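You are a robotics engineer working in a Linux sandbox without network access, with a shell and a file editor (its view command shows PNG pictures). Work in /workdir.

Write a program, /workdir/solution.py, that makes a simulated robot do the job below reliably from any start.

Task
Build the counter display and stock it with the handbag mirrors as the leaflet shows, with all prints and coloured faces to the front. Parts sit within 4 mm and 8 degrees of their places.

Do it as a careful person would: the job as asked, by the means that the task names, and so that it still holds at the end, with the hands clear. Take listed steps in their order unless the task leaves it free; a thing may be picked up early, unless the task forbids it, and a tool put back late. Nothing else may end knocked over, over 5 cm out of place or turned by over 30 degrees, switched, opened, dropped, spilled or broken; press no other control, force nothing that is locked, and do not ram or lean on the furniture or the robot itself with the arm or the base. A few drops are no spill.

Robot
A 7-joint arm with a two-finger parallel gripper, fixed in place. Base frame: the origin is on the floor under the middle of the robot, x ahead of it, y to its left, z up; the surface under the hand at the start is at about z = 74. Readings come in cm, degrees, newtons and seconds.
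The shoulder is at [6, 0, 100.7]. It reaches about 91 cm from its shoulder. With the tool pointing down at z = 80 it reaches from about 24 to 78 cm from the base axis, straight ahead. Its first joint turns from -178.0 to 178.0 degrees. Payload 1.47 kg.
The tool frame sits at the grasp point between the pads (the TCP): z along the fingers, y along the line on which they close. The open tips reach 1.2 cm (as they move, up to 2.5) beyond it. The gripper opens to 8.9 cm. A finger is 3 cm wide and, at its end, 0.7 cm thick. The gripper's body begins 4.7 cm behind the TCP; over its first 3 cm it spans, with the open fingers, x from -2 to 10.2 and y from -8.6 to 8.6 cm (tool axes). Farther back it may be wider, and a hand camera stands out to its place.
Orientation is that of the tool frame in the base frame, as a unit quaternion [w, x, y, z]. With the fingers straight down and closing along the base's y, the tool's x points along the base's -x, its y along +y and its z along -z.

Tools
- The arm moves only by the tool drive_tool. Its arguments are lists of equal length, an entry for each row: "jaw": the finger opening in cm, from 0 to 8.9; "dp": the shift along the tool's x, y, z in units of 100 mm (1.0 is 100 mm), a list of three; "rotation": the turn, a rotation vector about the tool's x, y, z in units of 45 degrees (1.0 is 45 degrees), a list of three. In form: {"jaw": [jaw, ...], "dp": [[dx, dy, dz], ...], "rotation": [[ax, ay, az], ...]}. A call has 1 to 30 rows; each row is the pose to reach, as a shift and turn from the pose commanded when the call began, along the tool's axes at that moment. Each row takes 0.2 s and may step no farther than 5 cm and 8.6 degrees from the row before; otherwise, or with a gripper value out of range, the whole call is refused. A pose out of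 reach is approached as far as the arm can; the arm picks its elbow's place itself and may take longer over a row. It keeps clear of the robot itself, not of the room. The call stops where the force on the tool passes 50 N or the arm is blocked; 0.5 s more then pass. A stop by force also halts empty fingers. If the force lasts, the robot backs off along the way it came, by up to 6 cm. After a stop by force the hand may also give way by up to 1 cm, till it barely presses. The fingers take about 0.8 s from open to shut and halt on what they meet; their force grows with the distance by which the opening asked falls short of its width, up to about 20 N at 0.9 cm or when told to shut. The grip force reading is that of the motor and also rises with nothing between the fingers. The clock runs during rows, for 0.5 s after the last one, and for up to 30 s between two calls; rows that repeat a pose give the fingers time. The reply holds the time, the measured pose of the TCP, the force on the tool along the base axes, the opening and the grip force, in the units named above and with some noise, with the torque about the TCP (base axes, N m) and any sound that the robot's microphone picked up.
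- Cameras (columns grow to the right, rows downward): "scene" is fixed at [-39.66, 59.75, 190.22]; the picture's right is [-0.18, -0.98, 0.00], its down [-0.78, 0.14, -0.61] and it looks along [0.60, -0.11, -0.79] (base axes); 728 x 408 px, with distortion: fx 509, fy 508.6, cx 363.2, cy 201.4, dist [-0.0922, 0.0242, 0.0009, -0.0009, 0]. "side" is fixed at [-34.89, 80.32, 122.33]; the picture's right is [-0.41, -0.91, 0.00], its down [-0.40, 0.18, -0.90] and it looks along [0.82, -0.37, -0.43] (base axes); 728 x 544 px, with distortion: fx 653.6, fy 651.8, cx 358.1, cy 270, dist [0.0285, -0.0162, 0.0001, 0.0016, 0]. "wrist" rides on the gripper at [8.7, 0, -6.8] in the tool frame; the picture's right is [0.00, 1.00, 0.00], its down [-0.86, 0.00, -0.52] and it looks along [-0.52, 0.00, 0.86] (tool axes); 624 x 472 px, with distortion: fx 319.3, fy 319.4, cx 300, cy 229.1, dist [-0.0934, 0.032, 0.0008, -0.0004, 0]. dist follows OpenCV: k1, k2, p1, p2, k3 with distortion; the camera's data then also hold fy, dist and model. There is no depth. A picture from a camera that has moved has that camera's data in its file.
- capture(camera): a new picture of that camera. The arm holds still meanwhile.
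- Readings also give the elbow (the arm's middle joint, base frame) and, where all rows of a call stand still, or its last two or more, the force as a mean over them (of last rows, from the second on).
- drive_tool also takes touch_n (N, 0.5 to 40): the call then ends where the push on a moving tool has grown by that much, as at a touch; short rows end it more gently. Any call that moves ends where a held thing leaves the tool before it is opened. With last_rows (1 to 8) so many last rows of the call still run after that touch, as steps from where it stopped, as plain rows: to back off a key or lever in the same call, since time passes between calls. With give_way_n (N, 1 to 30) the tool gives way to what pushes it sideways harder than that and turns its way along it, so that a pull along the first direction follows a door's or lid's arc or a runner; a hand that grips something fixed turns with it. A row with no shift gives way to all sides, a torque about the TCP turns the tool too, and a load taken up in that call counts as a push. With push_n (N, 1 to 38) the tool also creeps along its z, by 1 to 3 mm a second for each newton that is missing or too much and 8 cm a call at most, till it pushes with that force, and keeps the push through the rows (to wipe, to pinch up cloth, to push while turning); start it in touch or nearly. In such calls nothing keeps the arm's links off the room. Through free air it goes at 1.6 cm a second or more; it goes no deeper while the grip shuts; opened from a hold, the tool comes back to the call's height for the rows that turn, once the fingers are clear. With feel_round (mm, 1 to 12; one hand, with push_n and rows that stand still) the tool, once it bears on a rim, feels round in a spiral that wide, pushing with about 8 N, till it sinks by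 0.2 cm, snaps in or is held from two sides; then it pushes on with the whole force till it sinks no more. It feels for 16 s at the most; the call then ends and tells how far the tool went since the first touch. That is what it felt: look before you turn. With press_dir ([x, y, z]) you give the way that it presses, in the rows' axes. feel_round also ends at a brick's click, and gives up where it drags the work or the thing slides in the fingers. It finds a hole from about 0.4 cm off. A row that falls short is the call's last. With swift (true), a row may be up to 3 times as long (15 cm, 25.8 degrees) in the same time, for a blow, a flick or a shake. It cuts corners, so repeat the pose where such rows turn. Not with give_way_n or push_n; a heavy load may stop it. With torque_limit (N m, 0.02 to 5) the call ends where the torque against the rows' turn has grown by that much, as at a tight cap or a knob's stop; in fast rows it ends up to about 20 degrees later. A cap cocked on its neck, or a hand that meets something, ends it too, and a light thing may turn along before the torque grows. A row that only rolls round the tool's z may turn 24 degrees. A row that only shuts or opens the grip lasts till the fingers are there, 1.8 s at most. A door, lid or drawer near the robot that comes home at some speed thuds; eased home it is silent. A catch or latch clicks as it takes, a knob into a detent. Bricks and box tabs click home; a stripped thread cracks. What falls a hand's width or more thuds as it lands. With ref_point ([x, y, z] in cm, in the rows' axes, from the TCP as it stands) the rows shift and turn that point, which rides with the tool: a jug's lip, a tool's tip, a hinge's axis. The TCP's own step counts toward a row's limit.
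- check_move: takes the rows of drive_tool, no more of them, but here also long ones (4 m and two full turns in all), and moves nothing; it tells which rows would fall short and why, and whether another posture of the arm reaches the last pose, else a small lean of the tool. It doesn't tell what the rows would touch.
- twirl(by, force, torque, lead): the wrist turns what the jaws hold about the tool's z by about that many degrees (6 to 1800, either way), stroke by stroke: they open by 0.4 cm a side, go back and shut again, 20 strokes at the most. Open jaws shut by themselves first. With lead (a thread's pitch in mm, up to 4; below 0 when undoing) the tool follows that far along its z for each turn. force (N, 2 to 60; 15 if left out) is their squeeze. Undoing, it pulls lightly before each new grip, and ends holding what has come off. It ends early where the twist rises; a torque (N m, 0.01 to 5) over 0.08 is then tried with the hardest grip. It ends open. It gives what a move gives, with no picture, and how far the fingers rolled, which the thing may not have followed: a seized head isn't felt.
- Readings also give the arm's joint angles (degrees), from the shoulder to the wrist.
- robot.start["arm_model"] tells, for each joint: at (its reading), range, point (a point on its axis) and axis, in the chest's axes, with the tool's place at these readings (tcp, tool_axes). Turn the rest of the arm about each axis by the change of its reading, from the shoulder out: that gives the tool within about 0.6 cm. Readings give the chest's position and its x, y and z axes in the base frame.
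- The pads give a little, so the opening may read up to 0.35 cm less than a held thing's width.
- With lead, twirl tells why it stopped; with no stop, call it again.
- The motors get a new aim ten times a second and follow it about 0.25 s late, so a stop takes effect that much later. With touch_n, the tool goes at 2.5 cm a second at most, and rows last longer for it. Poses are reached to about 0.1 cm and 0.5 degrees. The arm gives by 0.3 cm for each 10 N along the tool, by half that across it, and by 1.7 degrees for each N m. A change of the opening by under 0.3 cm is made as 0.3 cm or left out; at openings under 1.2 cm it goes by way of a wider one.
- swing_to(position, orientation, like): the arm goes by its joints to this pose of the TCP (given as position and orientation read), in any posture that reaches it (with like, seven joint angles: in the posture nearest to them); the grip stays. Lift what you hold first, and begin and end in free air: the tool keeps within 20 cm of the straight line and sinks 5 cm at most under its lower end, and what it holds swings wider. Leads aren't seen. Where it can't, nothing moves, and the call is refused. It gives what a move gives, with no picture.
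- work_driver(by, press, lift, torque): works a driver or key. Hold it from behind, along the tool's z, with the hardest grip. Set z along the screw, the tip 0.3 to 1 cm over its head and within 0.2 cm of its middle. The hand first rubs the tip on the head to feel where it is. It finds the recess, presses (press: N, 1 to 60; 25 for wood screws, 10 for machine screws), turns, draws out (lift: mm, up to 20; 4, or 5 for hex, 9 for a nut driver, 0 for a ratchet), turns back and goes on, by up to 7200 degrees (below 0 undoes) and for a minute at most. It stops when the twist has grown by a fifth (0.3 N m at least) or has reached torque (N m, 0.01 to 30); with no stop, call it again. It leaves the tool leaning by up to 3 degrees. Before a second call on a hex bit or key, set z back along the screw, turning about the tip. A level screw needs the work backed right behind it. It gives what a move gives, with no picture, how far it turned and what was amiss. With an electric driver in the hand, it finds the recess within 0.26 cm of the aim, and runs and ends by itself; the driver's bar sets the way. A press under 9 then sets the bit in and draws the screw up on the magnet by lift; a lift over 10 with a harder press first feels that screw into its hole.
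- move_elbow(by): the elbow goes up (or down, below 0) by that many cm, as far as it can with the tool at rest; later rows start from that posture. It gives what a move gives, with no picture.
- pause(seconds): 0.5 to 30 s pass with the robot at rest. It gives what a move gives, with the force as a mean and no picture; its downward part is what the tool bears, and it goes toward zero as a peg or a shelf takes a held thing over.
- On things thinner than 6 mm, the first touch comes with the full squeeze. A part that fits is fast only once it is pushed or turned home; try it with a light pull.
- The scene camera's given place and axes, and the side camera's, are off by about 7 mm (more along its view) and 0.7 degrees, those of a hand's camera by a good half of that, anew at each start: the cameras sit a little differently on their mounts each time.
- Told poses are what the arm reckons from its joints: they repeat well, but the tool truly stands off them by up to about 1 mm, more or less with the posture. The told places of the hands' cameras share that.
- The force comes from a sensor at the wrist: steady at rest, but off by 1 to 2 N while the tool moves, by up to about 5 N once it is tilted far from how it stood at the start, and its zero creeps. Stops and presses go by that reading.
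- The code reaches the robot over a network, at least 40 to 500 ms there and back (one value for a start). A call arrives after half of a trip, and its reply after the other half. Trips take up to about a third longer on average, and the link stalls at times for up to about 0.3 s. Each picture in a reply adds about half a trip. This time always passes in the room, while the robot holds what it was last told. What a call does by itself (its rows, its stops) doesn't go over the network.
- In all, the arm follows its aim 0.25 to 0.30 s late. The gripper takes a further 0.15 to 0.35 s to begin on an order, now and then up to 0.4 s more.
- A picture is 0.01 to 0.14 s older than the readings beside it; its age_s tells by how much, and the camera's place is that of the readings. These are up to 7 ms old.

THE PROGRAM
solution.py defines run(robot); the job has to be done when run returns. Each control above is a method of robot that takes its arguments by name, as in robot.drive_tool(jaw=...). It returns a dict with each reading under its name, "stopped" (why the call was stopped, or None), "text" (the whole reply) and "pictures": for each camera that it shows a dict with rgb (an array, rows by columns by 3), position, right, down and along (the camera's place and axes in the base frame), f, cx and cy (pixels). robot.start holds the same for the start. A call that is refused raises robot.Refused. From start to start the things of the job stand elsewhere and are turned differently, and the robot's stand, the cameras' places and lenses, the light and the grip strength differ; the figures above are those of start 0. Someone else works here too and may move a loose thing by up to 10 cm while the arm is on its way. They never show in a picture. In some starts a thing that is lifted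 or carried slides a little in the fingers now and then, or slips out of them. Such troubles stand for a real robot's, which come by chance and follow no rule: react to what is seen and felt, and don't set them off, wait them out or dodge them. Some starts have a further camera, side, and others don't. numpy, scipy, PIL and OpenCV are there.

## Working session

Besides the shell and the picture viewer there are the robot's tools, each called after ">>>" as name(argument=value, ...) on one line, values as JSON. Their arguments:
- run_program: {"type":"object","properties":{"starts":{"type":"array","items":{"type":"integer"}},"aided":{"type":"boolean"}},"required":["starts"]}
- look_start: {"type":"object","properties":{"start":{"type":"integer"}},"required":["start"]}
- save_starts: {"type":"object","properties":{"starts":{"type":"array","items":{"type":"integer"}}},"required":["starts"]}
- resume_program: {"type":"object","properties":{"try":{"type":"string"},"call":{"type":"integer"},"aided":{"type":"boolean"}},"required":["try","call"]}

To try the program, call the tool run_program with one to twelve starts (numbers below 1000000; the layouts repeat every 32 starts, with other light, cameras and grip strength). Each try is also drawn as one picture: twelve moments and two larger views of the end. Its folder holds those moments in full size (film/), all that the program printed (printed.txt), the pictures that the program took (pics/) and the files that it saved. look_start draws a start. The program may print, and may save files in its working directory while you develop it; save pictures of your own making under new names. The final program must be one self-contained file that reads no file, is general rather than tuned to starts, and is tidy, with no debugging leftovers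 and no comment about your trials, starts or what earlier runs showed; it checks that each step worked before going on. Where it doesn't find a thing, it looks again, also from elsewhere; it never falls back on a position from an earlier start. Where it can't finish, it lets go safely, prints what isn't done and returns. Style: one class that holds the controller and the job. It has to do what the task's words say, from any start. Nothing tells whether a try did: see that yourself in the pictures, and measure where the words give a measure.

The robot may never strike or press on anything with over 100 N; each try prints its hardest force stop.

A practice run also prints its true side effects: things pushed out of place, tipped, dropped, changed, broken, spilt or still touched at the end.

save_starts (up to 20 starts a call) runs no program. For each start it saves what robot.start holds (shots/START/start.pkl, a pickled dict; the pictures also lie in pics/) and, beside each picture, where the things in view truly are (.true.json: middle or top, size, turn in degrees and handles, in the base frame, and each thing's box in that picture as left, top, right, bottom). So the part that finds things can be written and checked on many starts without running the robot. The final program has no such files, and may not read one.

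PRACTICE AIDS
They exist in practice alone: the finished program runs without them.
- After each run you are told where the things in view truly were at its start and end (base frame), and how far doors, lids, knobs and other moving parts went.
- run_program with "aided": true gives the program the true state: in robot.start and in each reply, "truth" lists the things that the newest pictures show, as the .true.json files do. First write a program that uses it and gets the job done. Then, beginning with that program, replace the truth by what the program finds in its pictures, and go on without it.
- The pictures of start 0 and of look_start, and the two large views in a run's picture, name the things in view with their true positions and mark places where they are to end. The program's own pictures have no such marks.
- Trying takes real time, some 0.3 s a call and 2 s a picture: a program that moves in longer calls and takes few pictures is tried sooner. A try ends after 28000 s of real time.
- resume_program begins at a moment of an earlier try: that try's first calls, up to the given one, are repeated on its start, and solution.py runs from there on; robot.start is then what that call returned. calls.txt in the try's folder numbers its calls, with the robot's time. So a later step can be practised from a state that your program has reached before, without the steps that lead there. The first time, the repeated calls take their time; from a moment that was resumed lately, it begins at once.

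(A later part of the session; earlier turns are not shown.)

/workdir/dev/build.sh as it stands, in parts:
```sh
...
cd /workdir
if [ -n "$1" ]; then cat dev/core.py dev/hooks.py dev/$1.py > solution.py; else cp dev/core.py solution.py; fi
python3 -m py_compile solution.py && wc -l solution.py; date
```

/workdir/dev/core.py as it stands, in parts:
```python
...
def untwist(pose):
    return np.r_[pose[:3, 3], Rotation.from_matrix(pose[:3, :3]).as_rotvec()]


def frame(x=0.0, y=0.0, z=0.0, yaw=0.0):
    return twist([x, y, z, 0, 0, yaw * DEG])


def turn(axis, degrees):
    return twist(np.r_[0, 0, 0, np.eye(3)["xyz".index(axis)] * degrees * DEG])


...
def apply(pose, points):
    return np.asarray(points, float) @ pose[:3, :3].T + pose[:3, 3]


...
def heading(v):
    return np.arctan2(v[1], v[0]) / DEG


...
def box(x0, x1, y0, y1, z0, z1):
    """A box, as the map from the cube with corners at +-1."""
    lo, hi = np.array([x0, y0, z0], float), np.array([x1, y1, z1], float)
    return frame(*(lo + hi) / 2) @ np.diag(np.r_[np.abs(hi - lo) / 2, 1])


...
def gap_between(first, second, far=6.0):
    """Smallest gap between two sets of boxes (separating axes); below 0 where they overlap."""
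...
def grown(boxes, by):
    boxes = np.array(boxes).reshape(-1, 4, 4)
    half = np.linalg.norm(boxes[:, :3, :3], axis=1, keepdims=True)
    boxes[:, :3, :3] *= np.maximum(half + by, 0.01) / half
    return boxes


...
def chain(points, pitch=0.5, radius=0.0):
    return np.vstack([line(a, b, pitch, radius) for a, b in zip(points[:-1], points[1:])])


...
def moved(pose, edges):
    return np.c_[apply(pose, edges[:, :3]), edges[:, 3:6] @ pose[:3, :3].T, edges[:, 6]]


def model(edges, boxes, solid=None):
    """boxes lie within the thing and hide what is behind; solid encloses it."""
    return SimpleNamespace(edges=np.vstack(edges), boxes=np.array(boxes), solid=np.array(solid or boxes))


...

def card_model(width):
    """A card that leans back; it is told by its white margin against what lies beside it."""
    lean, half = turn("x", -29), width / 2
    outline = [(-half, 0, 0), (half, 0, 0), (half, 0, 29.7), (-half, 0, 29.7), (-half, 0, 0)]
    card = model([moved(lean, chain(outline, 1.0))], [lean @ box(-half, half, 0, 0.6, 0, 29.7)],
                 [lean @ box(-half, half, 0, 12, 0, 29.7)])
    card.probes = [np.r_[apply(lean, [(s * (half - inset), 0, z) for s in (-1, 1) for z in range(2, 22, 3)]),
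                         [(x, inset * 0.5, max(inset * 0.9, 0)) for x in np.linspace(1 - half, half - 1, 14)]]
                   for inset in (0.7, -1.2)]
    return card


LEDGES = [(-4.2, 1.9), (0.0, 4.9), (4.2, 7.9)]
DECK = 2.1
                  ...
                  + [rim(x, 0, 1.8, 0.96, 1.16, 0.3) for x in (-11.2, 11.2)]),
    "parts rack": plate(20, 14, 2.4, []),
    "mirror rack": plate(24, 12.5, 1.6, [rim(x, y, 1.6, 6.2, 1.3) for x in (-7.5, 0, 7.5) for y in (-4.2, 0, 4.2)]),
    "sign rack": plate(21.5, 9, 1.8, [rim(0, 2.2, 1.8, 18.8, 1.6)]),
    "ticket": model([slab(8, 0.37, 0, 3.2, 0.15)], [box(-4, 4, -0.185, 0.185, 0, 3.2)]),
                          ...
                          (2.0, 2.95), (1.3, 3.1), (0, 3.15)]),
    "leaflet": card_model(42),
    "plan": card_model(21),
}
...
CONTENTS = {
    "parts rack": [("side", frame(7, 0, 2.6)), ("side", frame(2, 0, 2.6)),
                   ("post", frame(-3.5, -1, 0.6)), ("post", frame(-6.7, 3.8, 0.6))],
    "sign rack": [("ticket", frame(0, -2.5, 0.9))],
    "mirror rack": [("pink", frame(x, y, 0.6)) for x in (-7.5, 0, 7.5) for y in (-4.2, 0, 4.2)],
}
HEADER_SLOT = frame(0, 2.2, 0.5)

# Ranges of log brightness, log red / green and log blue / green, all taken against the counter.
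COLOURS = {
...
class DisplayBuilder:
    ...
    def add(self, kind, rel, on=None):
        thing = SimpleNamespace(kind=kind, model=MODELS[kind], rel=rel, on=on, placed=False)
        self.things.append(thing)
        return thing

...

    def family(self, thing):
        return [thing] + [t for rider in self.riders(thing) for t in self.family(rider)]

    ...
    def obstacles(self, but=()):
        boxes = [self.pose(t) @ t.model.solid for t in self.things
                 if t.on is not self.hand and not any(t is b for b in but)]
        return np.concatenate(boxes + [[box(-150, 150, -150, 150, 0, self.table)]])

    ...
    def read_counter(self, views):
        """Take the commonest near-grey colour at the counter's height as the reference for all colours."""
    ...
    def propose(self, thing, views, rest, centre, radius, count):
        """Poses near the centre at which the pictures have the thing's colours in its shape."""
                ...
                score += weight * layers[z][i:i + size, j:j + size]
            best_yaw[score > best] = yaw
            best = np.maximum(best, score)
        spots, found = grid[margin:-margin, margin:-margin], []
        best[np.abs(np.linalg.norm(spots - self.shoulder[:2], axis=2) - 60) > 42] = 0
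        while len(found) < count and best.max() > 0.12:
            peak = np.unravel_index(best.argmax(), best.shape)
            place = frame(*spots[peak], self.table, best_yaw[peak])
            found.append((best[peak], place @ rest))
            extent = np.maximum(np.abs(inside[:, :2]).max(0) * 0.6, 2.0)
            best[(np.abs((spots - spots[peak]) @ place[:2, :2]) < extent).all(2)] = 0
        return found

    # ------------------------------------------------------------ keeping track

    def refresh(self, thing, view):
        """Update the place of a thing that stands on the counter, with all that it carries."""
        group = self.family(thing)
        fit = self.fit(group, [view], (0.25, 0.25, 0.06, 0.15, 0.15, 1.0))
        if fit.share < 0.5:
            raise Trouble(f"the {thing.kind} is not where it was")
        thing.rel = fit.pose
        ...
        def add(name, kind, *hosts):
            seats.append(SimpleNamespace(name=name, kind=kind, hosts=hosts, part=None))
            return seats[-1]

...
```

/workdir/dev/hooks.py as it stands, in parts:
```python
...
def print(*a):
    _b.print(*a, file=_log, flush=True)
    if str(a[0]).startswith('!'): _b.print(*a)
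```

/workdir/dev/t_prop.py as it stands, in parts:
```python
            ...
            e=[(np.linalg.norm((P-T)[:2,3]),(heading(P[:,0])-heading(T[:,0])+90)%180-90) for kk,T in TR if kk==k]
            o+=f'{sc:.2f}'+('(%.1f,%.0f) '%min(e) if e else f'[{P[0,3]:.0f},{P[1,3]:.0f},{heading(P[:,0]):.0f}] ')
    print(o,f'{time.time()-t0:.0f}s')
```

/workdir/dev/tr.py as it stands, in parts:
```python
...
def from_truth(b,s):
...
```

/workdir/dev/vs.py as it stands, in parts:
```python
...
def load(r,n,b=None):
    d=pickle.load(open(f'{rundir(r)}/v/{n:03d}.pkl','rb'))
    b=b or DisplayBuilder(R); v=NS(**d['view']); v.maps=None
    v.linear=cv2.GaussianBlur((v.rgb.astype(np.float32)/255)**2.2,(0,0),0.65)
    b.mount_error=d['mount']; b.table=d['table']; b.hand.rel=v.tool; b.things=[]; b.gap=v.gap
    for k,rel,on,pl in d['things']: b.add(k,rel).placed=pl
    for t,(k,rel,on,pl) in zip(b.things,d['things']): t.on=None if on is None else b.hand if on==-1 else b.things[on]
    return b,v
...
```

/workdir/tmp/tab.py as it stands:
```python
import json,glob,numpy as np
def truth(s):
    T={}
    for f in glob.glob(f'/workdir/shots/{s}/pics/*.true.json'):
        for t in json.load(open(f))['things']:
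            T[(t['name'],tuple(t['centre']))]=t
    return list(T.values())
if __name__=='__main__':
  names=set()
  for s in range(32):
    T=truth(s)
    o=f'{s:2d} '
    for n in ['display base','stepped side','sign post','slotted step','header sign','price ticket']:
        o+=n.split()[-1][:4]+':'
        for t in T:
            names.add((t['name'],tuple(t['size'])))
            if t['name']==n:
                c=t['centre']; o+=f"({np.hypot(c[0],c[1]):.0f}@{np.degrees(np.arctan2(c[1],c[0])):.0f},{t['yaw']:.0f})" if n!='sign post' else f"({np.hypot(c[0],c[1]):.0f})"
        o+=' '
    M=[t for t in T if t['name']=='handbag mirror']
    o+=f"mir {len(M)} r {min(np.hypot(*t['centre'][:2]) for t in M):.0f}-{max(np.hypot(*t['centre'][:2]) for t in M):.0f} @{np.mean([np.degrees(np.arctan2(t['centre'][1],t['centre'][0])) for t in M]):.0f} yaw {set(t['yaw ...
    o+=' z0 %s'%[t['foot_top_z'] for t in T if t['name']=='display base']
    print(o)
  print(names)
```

View /workdir/tmp/a.png

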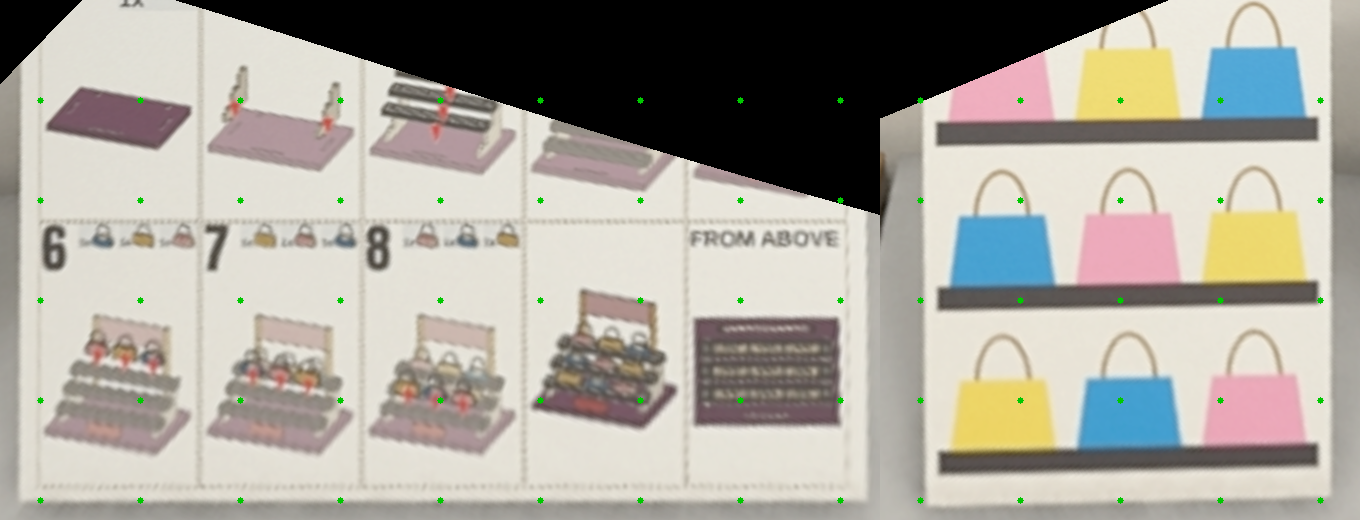

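```bash
cd /workdir && python3 - <<'E'
s=open('dev/core.py').read()
a=s.index('def card_model'); b=s.index('LEDGES = ')
s=s[:a]+'''def card_model(width, blank, ink):
    """A card that leans back, with the (x, z) of spots that are white and of spots that are printed."""
    lean, half = turn("x", -29), width / 2
    outline = [(-half, 0, 0), (half, 0, 0), (half, 0, 29.7), (-half, 0, 29.7), (-half, 0, 0)]
    card = model([moved(lean, chain(outline, 1.0))], [lean @ box(-half, half, 0, 0.6, 0, 29.7)],
                 [lean @ box(-half, half, 0, 12, 0, 29.7)])
    card.probes = [apply(lean, [(x, 0, z) for x, z in [*spots, *product((-edge, edge), (2, 5, 8, 11, 14))]])
                   for spots, edge in ((blank, half - 0.5), (ink, half + 1.3))]
    return card


'''+s[b:]
s=s.replace('''"leaflet": card_model(42),
    "plan": card_model(21),''','''"leaflet": card_model(42, product(range(-18, 19, 4), (1.3, 11, 15)), product((-16, -8, 0, 8, 16), (4, 5, 6.5))),
    "plan": card_model(20.4, product((-9, -3.2, 3.2, 9), (7.5, 15.7)), product((-6.3, 0, 6.3), (2.1, 4.4, 10.3, 12.6))),''')
s=s.replace('''            found.append((best[peak], place @ rest))
''','''            found.append((best[peak], place @ rest))
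''')
a=s.index('    # ------------------------------------------------------------ keeping track')
s=s[:a]+'''    def locate(self, thing, views, centre=(35, 8), radius=78):
        """Look for a thing that stands on the counter, away from all that is known; whether it was found."""
        group, options = self.family(thing), []
        others = grown(self.obstacles(group)[:-1], -0.5)
        if thing.kind == "header":
            others = grown(self.obstacles(group + self.of_kind("sign rack"))[:-1], -0.5)
        for score, pose in self.propose(thing, views, np.eye(4), centre, radius, 14):
            if len(options) >= 8 or options and score < 0.5 * options[0][1] or gap_between(pose @ thing.model.boxes, others) < 0:
                continue
            for spin in (0, 180) if thing.kind in ("base", "parts rack", "sign rack") else (0,):
                thing.rel = pose @ turn("z", spin)
                fit = self.fit(group, views, (0.6, 0.6, 0.3 if thing.kind == "header" else 0.1, 0.3, 0.3, 2))
                options.append((fit.share * min(1, fit.count / 60), score, fit.pose))
        share, score, thing.rel = max(options, key=lambda o: o[0] + 0.5 * o[1], default=(0, 0, NOWHERE))
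        self.report = sorted([(round(o[0], 2), round(float(o[1]), 2)) for o in options])[::-1][:4]
        if share < 0.4:
            thing.rel = NOWHERE
        return share >= 0.4

'''+s[a:]
s=s.replace('''    def family(self, thing):''','''    def of_kind(self, *kinds):
        return [t for t in self.things if t.kind in kinds]

    def family(self, thing):''')
s=s.replace('HEADER_SLOT = frame(0, 2.2, 0.5)\n','HEADER_SLOT = frame(0, 2.2, 0.5)\nNOWHERE = frame(z=-100)\n')
open('dev/core.py','w').write(s)
E
cat > dev/t_loc.py <<'E'
from tr import *
import time
np.set_printoptions(precision=2,suppress=True,linewidth=200)
for s in eval(sys.argv[1]):
    r=f'{sys.argv[2] if len(sys.argv)>2 else 14}_{s}'
    V=[load(r,n)[1] for n in range(6)]; b=load(r,0)[0]; from_truth(b,s%32); TR=[(t.kind,b.pose(t)) for t in b.things]; b.things=[]
    b.read_counter(V); o=f'{s} '; t0=time.time()
    for k in ('base','leaflet','plan','parts rack','mirror rack','sign rack','step','step','step','header'):
        t=b.add(k,NOWHERE)
        for kk,rel in CONTENTS.get(k,[]): b.add(kk,rel,t)
        ok=b.locate(t,V); P=t.rel
        if k=='base':
            f=b.fit([t],V,(.5,.5,.05,.1,.1,1),calibrate=True); P=t.rel=f.pose; o+=f'cal {f.share:.2f} {untwist(b.mount_error)*[1,1,1,57,57,57]}'
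        e=[(np.linalg.norm((P-T)[:2,3]),(heading(P[:,0])-heading(T[:,0])+90)%360-90) for kk,T in TR if kk==k]
        e=min(e) if e else None
        o+=f'\n  {k} '+('' if ok else 'MISSING ')+('(%.1f,%.0f) '%e if e else f'[{P[0,3]:.0f},{P[1,3]:.0f},{heading(P[:,0]):.0f}] ')+' '.join(f'{a}/{c}' for a,c in b.report[:3])
    print(o.replace('\n  step',' | step').replace('\n  plan',' | plan').replace('\n  mirror',' | mirror').replace('\n  header',' | header').replace('\n  leaflet',' | leaflet'),f'{time.time()-t0:.0f}s',flush=True)
E
cd dev && (python3 t_loc.py "(1,3,6,9,11)" > /tmp/o1 2>&1 & OMP_NUM_THREADS=1 python3 t_loc.py "(18,23,25,27,29)" >/tmp/o2 2>&1; wait; cat /tmp/o1 /tmp/o2)
```

```text
1 cal 0.95 [-0.28  0.04  0.19  0.21 -0.02  0.76]
  base (0.4,-0) 0.55/0.91 0.39/0.91 0.15/0.53 | leaflet [66,53,-40] 0.98/0.91 0.53/0.49 0.52/0.59 | plan [31,75,-49] 0.76/0.83 0.47/0.46 0.38/0.45
  parts rack (0.5,-0) 0.86/0.68 0.34/0.68 0.32/0.65 | mirror rack (0.4,-1) 0.81/0.87 0.3/0.57 0.29/0.7
  sign rack (0.6,-1) 0.95/0.85 0.6/0.85 0.39/0.51 | step (0.5,180) 0.91/0.96 0.89/0.93 0.87/0.88 | step (0.4,-0) 0.89/0.94 0.87/0.89 0.65/0.67 | step (0.4,-0) 0.87/0.88 0.58/0.68 0.44/0.69 | header (0.6,-0) 0.71/0.51 0.29/0.41 0.27/0.38 39s
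3 cal 0.92 [-0.04 -0.22 -0.33  0.14 -0.28  0.49]
  base (0.3,-0) 0.54/0.89 0.45/0.89 0.28/0.56 | leaflet [68,-26,-102] 0.97/0.94 0.48/0.52 | plan [71,14,-88] 0.73/0.89 0.42/0.54 0.39/0.49
  parts rack (0.5,-1) 0.84/0.69 0.31/0.59 0.28/0.59 | mirror rack (0.3,-1) 0.8/0.83 0.33/0.56 0.31/0.68
  sign rack (0.5,-0) 0.96/0.89 0.67/0.89 0.4/0.59 | step (0.5,180) 0.94/0.74 0.92/0.89 0.91/0.78 | step (0.4,-0) 0.94/0.79 0.91/0.77 0.63/0.43 | step (0.4,-0) 0.91/0.78 0.63/0.46 0.3/0.45 | header MISSING (58.6,96)  30s
6 cal 0.94 [-0.01  0.07 -0.03 -0.37  0.22 -0.09]
  base (0.3,-0) 0.65/0.94 0.54/0.94 0.21/0.57 | leaflet [77,-19,-92] 0.98/0.92 0.6/0.49 | plan [74,23,-86] 0.77/0.87 0.4/0.47 0.37/0.46
  parts rack (0.3,0) 0.82/0.69 0.29/0.69 0.29/0.64 | mirror rack (0.2,180) 0.75/0.84 0.58/0.52 0.26/0.5
  sign rack (0.3,0) 0.96/0.87 0.63/0.87 0.61/0.52 | step (0.3,0) 0.91/0.89 0.87/0.91 0.87/0.89 | step (0.3,180) 0.87/0.92 0.87/0.9 0.63/0.65 | step (0.3,1) 0.87/0.91 0.66/0.63 0.61/0.65 | header (0.5,0) 0.8/0.39 0.35/0.39 0.19/0.38 33s
9 cal 0.94 [ 0.13  0.32  0.02 -0.37 -0.17 -0.07]
  base (0.0,-0) 0.64/0.91 0.44/0.91 0.22/0.52 | leaflet [67,-26,-91] 0.96/0.95 0.34/0.51 | plan [67,18,-105] 0.73/0.9 0.52/0.51 0.45/0.5
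  parts rack (0.0,-0) 0.86/0.69 0.36/0.67 0.35/0.69 | mirror rack (0.0,-0) 0.84/0.83 0.34/0.68 0.34/0.54
  sign rack (0.0,0) 0.97/0.89 0.68/0.89 0.44/0.63 | step (0.0,180) 0.95/0.9 0.95/0.86 0.94/0.94 | step (0.0,180) 0.95/0.9 0.95/0.88 0.65/0.63 | step (0.0,0) 0.95/0.87 0.6/0.59 0.5/0.64 | header MISSING (61.4,-82)  29s
11 cal 0.95 [ 0.09 -0.13  0.15 -0.03  0.08 -0.3 ]
  base (0.0,0) 0.67/0.93 0.36/0.93 0.12/0.56 | leaflet [71,49,-47] 0.87/0.93 0.56/0.54 0.56/0.53 | plan [47,73,-32] 0.75/0.81 0.44/0.51 0.36/0.45
  parts rack (0.1,0) 0.87/0.68 0.35/0.68 0.3/0.72 | mirror rack (0.1,180) 0.76/0.89 0.53/0.49 0.45/0.52
  sign rack (0.1,-0) 0.94/0.86 0.56/0.86 0.43/0.55 | step (0.1,180) 0.92/0.94 0.91/0.88 0.91/0.8 | step (0.1,180) 0.91/0.87 0.91/0.78 0.63/0.63 | step (0.0,180) 0.91/0.77 0.62/0.46 0.61/0.52 | header (0.1,0) 0.77/0.47 0.31/0.35 0.29/0.46 39s
18 cal 0.95 [-0.08 -0.24  0.56 -0.18  0.14  0.32]
  base (0.3,-1) 0.5/0.92 0.39/0.92 0.17/0.52 | leaflet [71,40,-52] 0.87/0.9 0.54/0.46 0.51/0.48 | plan [39,72,-38] 0.74/0.84 0.5/0.53 0.46/0.52
  parts rack (0.3,-0) 0.82/0.68 0.32/0.68 0.29/0.62 | mirror rack (0.2,180) 0.75/0.86 0.5/0.52 0.35/0.49
  sign rack (0.5,-1) 0.8/0.71 0.64/0.71 0.55/0.61 | step (0.5,180) 0.9/0.91 0.89/0.9 0.88/0.88 | step (0.3,180) 0.89/0.89 0.88/0.89 0.59/0.69 | step (0.4,179) 0.88/0.89 0.59/0.6 0.58/0.61 | header (0.5,179) 0.75/0.54 0.25/0.41 0.18/0.39 34s
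23 cal 0.95 [ 0.05  0.27 -0.04 -0.2   0.31 -0.44]
  base (0.4,-1) 0.55/0.93 0.43/0.93 0.24/0.51 | leaflet [70,-6,-97] 0.98/0.88 0.6/0.45 0.55/0.46 | plan [70,35,-83] 0.78/0.85 0.44/0.6 0.37/0.43
  parts rack (0.4,-0) 0.9/0.67 0.33/0.67 0.31/0.68 | mirror rack (0.3,180) 0.8/0.88 0.41/0.48 0.34/0.58
  sign rack (0.5,-0) 0.97/0.91 0.69/0.91 0.56/0.6 | step (0.3,180) 0.94/0.86 0.88/0.88 0.77/0.76 | step (0.4,0) 0.9/0.74 0.88/0.92 0.72/0.62 | step (3.3,179) 0.73/0.78 0.61/0.53 0.31/0.52 | header MISSING (66.6,258) 0.28/0.42 36s
25 cal 0.94 [ 0.01  0.22  0.49 -0.54  0.3  -0.35]
  base (0.2,0) 0.57/0.94 0.43/0.94 0.16/0.52 | leaflet [69,44,-49] 0.98/0.91 0.55/0.46 0.35/0.51 | plan [38,75,-62] 0.83/0.72 0.43/0.41 0.41/0.41
  parts rack (0.2,-0) 0.88/0.62 0.34/0.68 0.34/0.57 | mirror rack (0.2,180) 0.77/0.89 0.32/0.58 0.26/0.67
  sign rack (0.2,0) 0.94/0.85 0.63/0.85 0.51/0.52 | step (0.1,0) 0.91/0.85 0.89/0.91 0.89/0.77 | step (0.1,0) 0.91/0.84 0.89/0.73 0.62/0.57 | step (0.0,0) 0.89/0.77 0.52/0.62 0.45/0.53 | header (0.2,180) 0.82/0.51 33s
27 cal 0.93 [-0.01  0.03 -0.04 -0.28  0.    0.12]
  base (0.1,-0) 0.65/0.93 0.51/0.93 0.19/0.57 | leaflet [73,-7,-94] 0.94/0.88 0.52/0.53 0.46/0.48 | plan [75,33,-75] 0.57/0.86 0.51/0.43 0.5/0.54
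  parts rack (0.2,-0) 0.83/0.65 0.27/0.66 0.27/0.65 | mirror rack (0.1,0) 0.74/0.89 0.44/0.52 0.41/0.53
  sign rack (0.1,-1) 0.93/0.9 0.44/0.9 0.43/0.61 | step (0.0,-0) 0.81/0.82 0.81/0.77 0.79/0.84 | step (0.1,0) 0.81/0.76 0.79/0.85 0.53/0.52 | step (0.1,180) 0.81/0.79 0.53/0.48 0.49/0.51 | header (0.2,180) 0.81/0.44 0.38/0.52 0.37/0.47 41s
29 cal 0.94 [ 0.14 -0.05  0.47  0.01 -0.3  -0.16]
  base (0.2,1) 0.58/0.92 0.34/0.92 0.16/0.56 | leaflet [64,47,-51] 0.76/0.88 0.49/0.49 0.49/0.48 | plan [32,76,-54] 0.71/0.8 0.32/0.47 0.31/0.45
  parts rack (0.3,0) 0.81/0.7 0.31/0.7 0.31/0.61 | mirror rack (0.3,0) 0.65/0.85 0.42/0.53 0.33/0.47
  sign rack (0.2,1) 0.83/0.94 0.52/0.94 0.43/0.52 | step (0.1,181) 0.89/0.9 0.89/0.88 0.85/0.66 | step (0.2,-0) 0.89/0.88 0.85/0.57 0.72/0.64 | step (0.0,-0) 0.85/0.6 0.27/0.46 0.22/0.44 | header (0.3,180) 0.75/0.41 0.25/0.39 30s
```

```bash
cd /workdir && wc dev/*.py && ls runs | tail -30
```

```text
 1054  6944 55039 dev/core.py
   26   231  1795 dev/exp1.py
   11    77   603 dev/exp2.py
   24   210  1434 dev/exp3.py
    4    14   110 dev/exp4.py
   66   485  4119 dev/hooks.py
   94   312  5242 dev/lib0.py
   11    29   761 dev/m1.py
   10    31   614 dev/m2.py
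   43   133  3050 dev/m3.py
   18   102  1345 dev/m4.py
    9    25   442 dev/m5.py
    6    20   319 dev/m6.py
   31   108  2877 dev/m7.py
   84   291  5305 dev/meas.py
   29   106  1706 dev/mock.py
   10    35   601 dev/sheet.py
   25    97  1887 dev/st1.py
   17   102  1280 dev/t_loc.py
   12    55   720 dev/t_prop.py
   22   160  1230 dev/tr.py
   49   216  2859 dev/vs.py
 1655  9783 93338 total
002_start1
004_start16
005_start16
006_start16
007_start16
008_start16
009_start16
010_start16
011_start16
012_start16
013_start16
014_start1
014_start11
014_start18
014_start23
014_start25
014_start27
014_start29
014_start3
014_start6
014_start9
```

```bash
cd /workdir && sed -n 1,420p dev/core.py
```

```text
"""Build the counter display and stock it with the handbag mirrors.

Lengths are in cm and poses are 4 x 4 matrices. Every thing has a model: sampled edges that
are fitted to the pictures, and boxes for occlusion and collision tests. A model's z is up and
its front (print, coloured face, low step) looks along its -y.
"""
from itertools import product
from types import SimpleNamespace

import cv2
import numpy as np
from scipy.spatial import cKDTree
from scipy.spatial.transform import Rotation

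DEG = np.pi / 180


# ---------------------------------------------------------------- poses and boxes

def twist(d):
    """Pose from a shift and a rotation vector."""
    pose = np.eye(4)
    pose[:3, :3] = cv2.Rodrigues(np.array(d[3:], float))[0]
    pose[:3, 3] = d[:3]
    return pose


def untwist(pose):
    return np.r_[pose[:3, 3], Rotation.from_matrix(pose[:3, :3]).as_rotvec()]


def frame(x=0.0, y=0.0, z=0.0, yaw=0.0):
    return twist([x, y, z, 0, 0, yaw * DEG])


def turn(axis, degrees):
    return twist(np.r_[0, 0, 0, np.eye(3)["xyz".index(axis)] * degrees * DEG])


def inv(pose):
    return np.linalg.inv(pose)


def apply(pose, points):
    return np.asarray(points, float) @ pose[:3, :3].T + pose[:3, 3]


def unit(v):
    return v / np.maximum(np.linalg.norm(v, axis=-1, keepdims=True), 1e-9)


def heading(v):
    return np.arctan2(v[1], v[0]) / DEG


def apart(a, b):
    """Distance (cm) and angle (degrees) between two poses."""
    d = untwist(inv(a) @ b)
    return np.linalg.norm(d[:3]), np.linalg.norm(d[3:]) / DEG


def between(a, b, shares):
    d = untwist(inv(a) @ b)
    return [a @ twist(d * s) for s in shares]


def box(x0, x1, y0, y1, z0, z1):
    """A box, as the map from the cube with corners at +-1."""
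    lo, hi = np.array([x0, y0, z0], float), np.array([x1, y1, z1], float)
    return frame(*(lo + hi) / 2) @ np.diag(np.r_[np.abs(hi - lo) / 2, 1])


def beam(a, b, radius):
    """A box round the stretch from a to b."""
    z = unit(b - a)
    x = unit(np.cross(z, [0.01, 0.02, 1.0]))
    pose = np.eye(4)
    pose[:3] = np.c_[x * radius, np.cross(z, x) * radius, (b - a) / 2 + z * radius * 0.7, (a + b) / 2]
    return pose


def gap_between(first, second, far=6.0):
    """Smallest gap between two sets of boxes (separating axes); below 0 where they overlap."""
    if not len(first) or not len(second):
        return far
    span_a, span_b = (np.abs(s[:, :3, :3]).sum(2) for s in (first, second))
    rough = np.abs(first[:, None, :3, 3] - second[None, :, :3, 3]) - span_a[:, None] - span_b[None]
    i, j = np.nonzero(rough.max(2) < far)
    if not len(i):
        return far
    a, b = (s[:, :3, :3].transpose(0, 2, 1) for s in (first[i], second[j]))
    axes = unit(np.concatenate([a, b, np.cross(a[:, :, None], b[:, None]).reshape(-1, 9, 3)], 1))
    gaps = np.abs(axes @ (first[i, :3, 3] - second[j, :3, 3])[:, :, None])[..., 0]
    gaps -= np.abs(axes @ np.concatenate([a, b], 1).transpose(0, 2, 1)).sum(2)
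    gaps[np.linalg.norm(axes, axis=2) < 0.5] = -np.inf
    return min(far, gaps.max(1).min())


def grown(boxes, by):
    boxes = np.array(boxes).reshape(-1, 4, 4)
    half = np.linalg.norm(boxes[:, :3, :3], axis=1, keepdims=True)
    boxes[:, :3, :3] *= np.maximum(half + by, 0.01) / half
    return boxes


def within(points, boxes):
    """Which points lie in one of the boxes."""
    into = np.linalg.inv(boxes)
    return (np.abs(into[:, :3, :3] @ points.T + into[:, :3, 3:]) < 1).all(1).any(0)


def corners(boxes):
    return (boxes @ np.array(list(product((-1, 1), (-1, 1), (-1, 1), [1]))).T).transpose(0, 2, 1)[..., :3]


def hidden(points, eye, boxes):
    """Which points lie behind one of the boxes, as seen from the eye."""
    if not len(boxes) or not len(points):
        return np.zeros(len(points), bool)
    into = np.linalg.inv(boxes)
    start = (into[:, :3, :3] @ eye + into[:, :3, 3])[:, :, None]
    way = into[:, :3, :3] @ (points - eye).T
    way[np.abs(way) < 1e-9] = 1e-9
    near, far = (-1 - start) / way, (1 - start) / way
    enter, leave = np.minimum(near, far).max(1), np.maximum(near, far).min(1)
    return ((enter < leave) & (enter < 1) & (leave > 0)).any(0)


# ---------------------------------------------------------------- models
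# An edge sample is a row of point, tangent and radius; the radius is 0 on a sharp edge and,
# on a round bar, the signed distance from its axis to the outline.

def line(a, b, pitch=0.5, radius=0.0):
    a, b = np.array(a, float), np.array(b, float)
    n = max(1, int(np.linalg.norm(b - a) / pitch))
    shares = (np.arange(n)[:, None] + 0.75) / (n + 0.5)
    return np.c_[a + (b - a) * shares, np.tile(unit(b - a), (n, 1)), np.full(n, radius)]


def chain(points, pitch=0.5, radius=0.0):
    return np.vstack([line(a, b, pitch, radius) for a, b in zip(points[:-1], points[1:])])


def bar(points, radius, pitch=0.5):
    return np.vstack([chain(points, pitch, radius), chain(points, pitch, -radius)])


def rim(x, y, z, length, width, pitch=0.5):
    signs = [(-1, -1), (1, -1), (1, 1), (-1, 1), (-1, -1)]
    return chain([(x + i * length / 2, y + j * width / 2, z) for i, j in signs], pitch)


def ring(x, y, z, radius, n=16):
    a = np.arange(n) * 2 * np.pi / n
    return np.c_[x + radius * np.cos(a), y + radius * np.sin(a), np.full(n, z), -np.sin(a), np.cos(a), 0 * a, 0 * a]


def slab(length, width, z0, z1, pitch=0.7):
    uprights = [line((i * length / 2, j * width / 2, z0), (i * length / 2, j * width / 2, z1), pitch)
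                for i, j in product((-1, 1), repeat=2)]
    return np.vstack([rim(0, 0, z1, length, width, pitch), rim(0, 0, z0, length, width, 2 * pitch)] + uprights)


def moved(pose, edges):
    return np.c_[apply(pose, edges[:, :3]), edges[:, 3:6] @ pose[:3, :3].T, edges[:, 6]]


def model(edges, boxes, solid=None):
    """boxes lie within the thing and hide what is behind; solid encloses it."""
    return SimpleNamespace(edges=np.vstack(edges), boxes=np.array(boxes), solid=np.array(solid or boxes))


def plate(length, width, height, marks):
    return model([slab(length, width, 0, height)] + marks, [box(-length / 2, length / 2, -width / 2, width / 2, 0, height)])


def side_model():
    outline = [(-6.3, 0), (-6.3, 1.9), (-2.1, 1.9), (-2.1, 4.9), (2.1, 4.9), (2.1, 7.9), (6.3, 7.9), (6.3, 0),
               (3, 0), (3, -1.05), (-3, -1.05), (-3, 0), (-6.3, 0)]
    edges = [chain([(x, y, z) for y, z in outline], 0.35) for x in (-0.4, 0.4)]
    edges += [line((-0.4, y, z), (0.4, y, z), 0.19) for y, z in outline[:-1]]
    boxes = [box(-0.4, 0.4, -3, 3, -1.2, 0.5)]
    for y, z in LEDGES:
        boxes += [box(-0.4, 0.4, y - 2.1, 6.3, 0, z), box(-0.4, 0.4, y - 0.5, y + 0.5, z - 0.5, z + 0.85)]
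        edges += [rim(0, y, z + 0.82, 0.8, 1.0, 0.25)]
        edges += [line((-0.4, y + d, z), (0.4, y + d, z), 0.19) for d in (-0.5, 0.5)]
    return model(edges, boxes)


def post_model():
    edges = [bar([(0, 0, 0.2), (0, 0, 16.2)], 0.7), bar([(0, 0, 16.5), (0, 0, 19.0)], 0.32, 0.3),
             ring(0, 0, 0.15, 0.7, 24), ring(0, 0, 16.25, 0.68)]
    return model(edges, [box(-0.5, 0.5, -0.5, 0.5, 0, 16.3), box(-0.22, 0.22, -0.22, 0.22, 16, 19.3)],
                 [box(-0.68, 0.68, -0.68, 0.68, 0, 16.3), box(-0.32, 0.32, -0.32, 0.32, 16, 19.3)])


def header_model():
    edges = [line((-7.7, y, z), (7.7, y, z)) for y in (-0.25, 0.25) for z in (0, 5.5)]
    for x in (-8.5, 8.5):
        edges += [bar([(x, 0, 0.1), (x, 0, 5.4)], 0.7), ring(x, 0, 5.47, 0.69), ring(x, 0, 0.05, 0.69)]
    board = [box(-8, 8, -0.25, 0.25, 0, 5.5)]
    return model(edges, *(board + [box(x - r, x + r, -r, r, 0, 5.5) for x in (-8.5, 8.5)] for r in (0.5, 0.7)))


def mirror_model(half_face):
    """half_face is the right half of the coloured face; a gold rim runs round it."""
    face, arch = (half + [(-x, z) for x, z in half[-2::-1]] for half in (
        half_face, [(1.58, 3.3), (1.56, 4.3), (1.44, 4.88), (1.13, 5.38), (0.63, 5.73), (0, 5.85)]))
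    edges = [chain([(x, -0.5, z) for x, z in face], 0.25), bar([(x, 0.25, z) for x, z in arch], 0.125, 0.25),
             chain([(1.04 * x, 0.44, 1.08 * z - 0.12) for x, z in face], 0.4)]
    boxes = [box(-x, x, -0.47, 0.43, 0.3, z) for x, z in half_face if x > 0.5 and z > 1]
    return model(edges, boxes, [box(-2.9, 2.9, -0.5, 0.5, 0, 3.45), box(-1.7, 1.7, 0.1, 0.4, 3.45, 6.1)])


def card_model(width, blank, ink):
    """A card that leans back, with the (x, z) of spots that are white and of spots that are printed."""
    lean, half = turn("x", -29), width / 2
    outline = [(-half, 0, 0), (half, 0, 0), (half, 0, 29.7), (-half, 0, 29.7), (-half, 0, 0)]
    card = model([moved(lean, chain(outline, 1.0))], [lean @ box(-half, half, 0, 0.6, 0, 29.7)],
                 [lean @ box(-half, half, 0, 12, 0, 29.7)])
    card.probes = [apply(lean, [(x, 0, z) for x, z in [*spots, *product((-edge, edge), (2, 5, 8, 11, 14))]])
                   for spots, edge in ((blank, half - 0.5), (ink, half + 1.3))]
    return card


LEDGES = [(-4.2, 1.9), (0.0, 4.9), (4.2, 7.9)]
DECK = 2.1
MODELS = {
    "base": plate(27, 20, DECK, [rim(x, 0, DECK, 0.96, 6.16, 0.3) for x in (-11.2, 11.2)]
                  + [rim(0, -8.2, DECK, 8.16, 0.54, 0.4)] + [ring(x, 8, DECK, 0.78, 20) for x in (-8.5, 8.5)]),
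    "step": plate(25, 3.6, 1.8, [rim(x, 0, 1.8, 6.02, 1.18, 0.35) for x in (-6.7, 0, 6.7)]
                  + [rim(x, 0, 1.8, 0.96, 1.16, 0.3) for x in (-11.2, 11.2)]),
    "parts rack": plate(20, 14, 2.4, []),
    "mirror rack": plate(24, 12.5, 1.6, [rim(x, y, 1.6, 6.2, 1.3) for x in (-7.5, 0, 7.5) for y in (-4.2, 0, 4.2)]),
    "sign rack": plate(21.5, 9, 1.8, [rim(0, 2.2, 1.8, 18.8, 1.6)]),
    "ticket": model([slab(8, 0.37, 0, 3.2, 0.15)], [box(-4, 4, -0.185, 0.185, 0, 3.2)]),
    "side": side_model(),
    "post": post_model(),
    "header": header_model(),
    "yellow": mirror_model([(0, 0.13), (2.55, 0.14), (2.73, 0.35), (2.62, 2.95), (2.45, 3.15), (0, 3.16)]),
    "blue": mirror_model([(0, 0.2), (1.0, 0.24), (2.0, 0.45), (2.5, 0.85), (2.73, 1.42), (2.62, 1.95), (2.3, 2.5),
                          (1.8, 2.88), (1.1, 3.08), (0, 3.18)]),
    "pink": mirror_model([(0, 0.13), (1.5, 0.15), (2.3, 0.27), (2.6, 0.6), (2.72, 1.35), (2.6, 2.0), (2.4, 2.55),
                          (2.0, 2.95), (1.3, 3.1), (0, 3.15)]),
    "leaflet": card_model(42, product(range(-18, 19, 4), (1.3, 11, 15)), product((-16, -8, 0, 8, 16), (4, 5, 6.5))),
    "plan": card_model(20.4, product((-9, -3.2, 3.2, 9), (7.5, 15.7)), product((-6.3, 0, 6.3), (2.1, 4.4, 10.3, 12.6))),
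}

# What the racks hold at first; the mirrors' colours and the side that they face are read later.
CONTENTS = {
    "parts rack": [("side", frame(7, 0, 2.6)), ("side", frame(2, 0, 2.6)),
                   ("post", frame(-3.5, -1, 0.6)), ("post", frame(-6.7, 3.8, 0.6))],
    "sign rack": [("ticket", frame(0, -2.5, 0.9))],
    "mirror rack": [("pink", frame(x, y, 0.6)) for x in (-7.5, 0, 7.5) for y in (-4.2, 0, 4.2)],
}
HEADER_SLOT = frame(0, 2.2, 0.5)
NOWHERE = frame(z=-100)

# Ranges of log brightness, log red / green and log blue / green, all taken against the counter.
COLOURS = {
    "purple": [(-3, 0.2), (0.35, 1.5), (0.25, 1.3)], "dark": [(-5, -0.75), (-0.2, 0.25), (-0.2, 0.25)],
    "wood": [(-1.4, 0.9), (0.25, 0.7), (-1.1, -0.35)], "brass": [(-2.5, 0.2), (0.4, 1.3), (-3.5, -1.1)],
    "white": [(0.2, 3), (-0.1, 0.25), (-0.35, 0.1)], "red": [(-3, 0.3), (1.0, 5), (-0.6, 0.8)],
    "pink": [(-2.5, 1), (0.24, 3), (-0.35, 0.7)], "yellow": [(-2.5, 1), (0.2, 1.0), (-5, -1.3)],
    "blue": [(-3.5, 0.5), (-5, -0.3), (0.2, 3)],
}
# The colours by which each thing is looked for.
LOOKS = {"base": ["purple"], "step": ["dark"], "parts rack": ["wood"], "mirror rack": ["wood"], "sign rack": ["wood"],
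         "side": ["white"], "post": ["brass"], "header": ["brass"], "ticket": ["red", "white"], "leaflet": ["white"],
         "plan": ["white"], "yellow": ["yellow", "wood"], "blue": ["blue", "wood"],
         "pink": ["pink", "wood"]}


def log_colour(linear):
    red, green, blue = np.moveaxis(np.log(linear + 0.004), -1, 0)
    return np.stack([(red + green + blue) / 3, red - green, blue - green], -1)


def likeness(colours, name):
    """How well the colours, taken against the counter, match the named one: 0 to 1."""
    low, high = np.array(COLOURS[name], np.float32).T
    return np.clip((np.minimum(colours - low, high - colours) / (0.3, 0.1, 0.14)).min(-1) + 0.5, 0, 1)


# The hand camera's place on the tool.
MOUNT = frame(8.66, 0, -6.85) @ turn("y", -31.16) @ turn("z", 90)


def finger_reach(gap):
    """How far the finger tips stand beyond the TCP."""
    return np.sqrt(5.5 ** 2 - (gap / 2 - 0.9) ** 2) - 3.0


def hand_boxes(gap):
    """The gripper in the tool frame; the first eight boxes are the fingers and their links."""
    tip, pad = finger_reach(gap), gap / 2
    boxes = []
    for width, out, z0, z1 in ((1.52, 0.72, -1.3, 0), (1.52, 1.28, -4.0, -1.3), (1.75, 2.1, -5.2, -3.9), (1.75, 3.3, -6.2, -5.2)):
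        boxes += [box(-width, width, s * pad, s * (pad + out), tip + z0, tip + z1) for s in (-1, 1)]
    links = 5.1 + 0.4 * gap
    boxes += [box(-1.75, 1.75, s * pad, s * links, -8.5, tip - 6.2) for s in (-1, 1)]
    return np.array(boxes + [
        box(-2.1, 2.1, -5.3, 5.3, -7.7, -4.7), box(-3.2, 3.2, -5.0, 5.0, -11, -7.7), box(-3.9, 3.9, -4.7, 4.7, -25, -11),
        box(-5.6, -3.3, -1.8, 1.8, -12.4, -8.2), box(7.2, 10.9, -2.2, 2.2, -9.9, -5.9), box(3.3, 9, -1.2, 1.2, -13.5, -8.5)])


def downward(azimuth, tilt=0.0):
    """Tool orientation: the camera looks towards azimuth, and the fingers lean that way by tilt."""
    return turn("z", azimuth) @ turn("y", 180 - tilt)


def grips(point, azimuths, width, opening, bite, cost=0.0, axes=np.eye(4)):
    """Ways to pinch a thing at the point, at every tilt; the tips reach bite beyond it."""
    pinch = frame(z=finger_reach(width) - bite)
    return [SimpleNamespace(tool=frame(*point) @ axes @ downward(azimuth, tilt) @ inv(pinch), pinch=pinch,
                            width=width, opening=opening, cost=cost)
            for azimuth in azimuths for tilt in range(-130, 131, 10)]


HANDLE_GRIPS = grips((0, 0.25, 4.7), [90], 3.4, 4.8, 0.95) + grips((0, 0.25, 4.7), [-90], 3.4, 4.8, 0.95, 2.0)
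GRIPS = {
    "side": grips((0, 3.7, 6.2), [90, -90], 0.8, 2.4, 1.5) + grips((0, 0.8, 3.5), [90, -90], 0.8, 2.4, 1.5, 0.3),
    "step": [g for x in (0, 2.5, -2.5, 5, -5) for opening in (5.2, 4.3)
             for g in grips((x, 0, 1.0), [0, 180], 3.6, opening, 0.65, 0.04 * x * x + 0.5 * (5.2 - opening))],
    "post": grips((0, 0, 14.4), range(0, 360, 30), 1.4, 3.2, 1.6),
    "ticket": grips((0, 0, 2.4), [0, 180], 0.37, 1.5, 0.75),
    "header": [g for x in (0, 3, -3) for g in grips((x, 0, 4.2), [0, 180], 0.5, 2.6, 1.3, 0.1 * x * x)],
    "yellow": HANDLE_GRIPS, "blue": HANDLE_GRIPS, "pink": HANDLE_GRIPS,
}
# How deep each part goes into its seat, and the turns about z that leave it as it was.
DEPTH = {"side": 1.1, "step": 1.0, "post": 1.4, "ticket": 1.0, "header": 3.0, "yellow": 1.2, "blue": 1.2, "pink": 1.2}
SYMMETRY = {"step": (0, 180), "post": range(0, 360, 30)}
# The leaflet's rows from the top, left to right as seen from the front.
ROWS = {"top": ("pink", "yellow", "blue"), "middle": ("blue", "pink", "yellow"), "bottom": ("yellow", "blue", "pink")}
STANDOFF = 7.0


class Trouble(Exception):
    """A step did not work."""


class DisplayBuilder:
    """The controller and the job."""

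    def __init__(self, robot):
        self.robot = robot
        self.random = np.random.default_rng(0)
        self.hand = SimpleNamespace(kind="hand", on=None, rel=np.eye(4))
        self.things = []
        self.table = 74.0
        self.counter = np.zeros(3)
        self.mount_error = np.eye(4)
        self.take_reply(robot.start)
        self.aim, self.jaw = self.tool, min(self.gap, 8.9)
        arm, chest = robot.start["arm_model"], np.eye(4)
        chest[:3] = np.c_[np.array(robot.start["chest axes"]).T, robot.start["chest position"]]
        self.arm = SimpleNamespace(
            at=np.array(arm["at"]) * DEG, range=np.array(arm["range"]) * DEG, points=apply(chest, arm["point"]),
            axes=unit(np.array(arm["axis"]) @ chest[:3, :3].T),
            tool=chest @ np.r_[np.c_[np.array(arm["tool_axes"]).T, arm["tcp"]], [[0, 0, 0, 1]]])
        self.shoulder = self.arm.points[1]

    # ------------------------------------------------------------ the things

    def add(self, kind, rel, on=None):
        thing = SimpleNamespace(kind=kind, model=MODELS[kind], rel=rel, on=on, placed=False)
        self.things.append(thing)
        return thing

    def pose(self, thing):
        return thing.rel if thing.on is None else self.pose(thing.on) @ thing.rel

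    def put(self, thing, pose, on):
        thing.on, thing.rel = on, pose if on is None else inv(self.pose(on)) @ pose

    def riders(self, thing):
        return [t for t in self.things if t.on is thing]

    def of_kind(self, *kinds):
        return [t for t in self.things if t.kind in kinds]

    def family(self, thing):
        return [thing] + [t for rider in self.riders(thing) for t in self.family(rider)]

    def root(self, thing):
        return thing if thing.on is None else self.root(thing.on)

    def obstacles(self, but=()):
        boxes = [self.pose(t) @ t.model.solid for t in self.things
                 if t.on is not self.hand and not any(t is b for b in but)]
        return np.concatenate(boxes + [[box(-150, 150, -150, 150, 0, self.table)]])

    # ------------------------------------------------------------ kinematics

    def forward(self, joints):
        """Tool pose, and a point and the direction of each joint axis."""
        pose, points, axes = np.eye(4), [], []
        for point, axis, angle in zip(self.arm.points, self.arm.axes, joints - self.arm.at):
            points.append(apply(pose, point))
            axes.append(pose[:3, :3] @ axis)
            step = twist([0, 0, 0, *(axis * angle)])
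            step[:3, 3] = point - step[:3, :3] @ point
            pose = pose @ step
        return pose @ self.arm.tool, np.array(points), np.array(axes)

    def inverse(self, goal, seed):
        """Joints near the seed that reach the goal with the elbow up and off the stops, or None."""
        low, high = self.arm.range.T + [[6 * DEG], [-6 * DEG]]
        low[1], low[3] = -45 * DEG, 8 * DEG
        joints = np.clip(seed, low, high)
        for count in range(45):
            pose, points, axes = self.forward(joints)
            error = np.r_[goal[:3, 3] - pose[:3, 3], 30 * cv2.Rodrigues(goal[:3, :3] @ pose[:3, :3].T)[0].ravel()]
            jacobian = np.r_[np.cross(axes, pose[:3, 3] - points).T, 30 * axes.T]
            step = jacobian.T @ np.linalg.solve(jacobian @ jacobian.T + np.eye(6), error)
            if count < 35:
                wish = np.clip(low + 0.3 - joints, 0, None) - np.clip(joints - high + 0.3, 0, None)
                wish -= joints * [0, 0, 0.5, 0, 0.15, 0, 0]
                spare = np.linalg.svd(jacobian)[2][-1]
                step += spare * (spare @ wish) * 1.5
```

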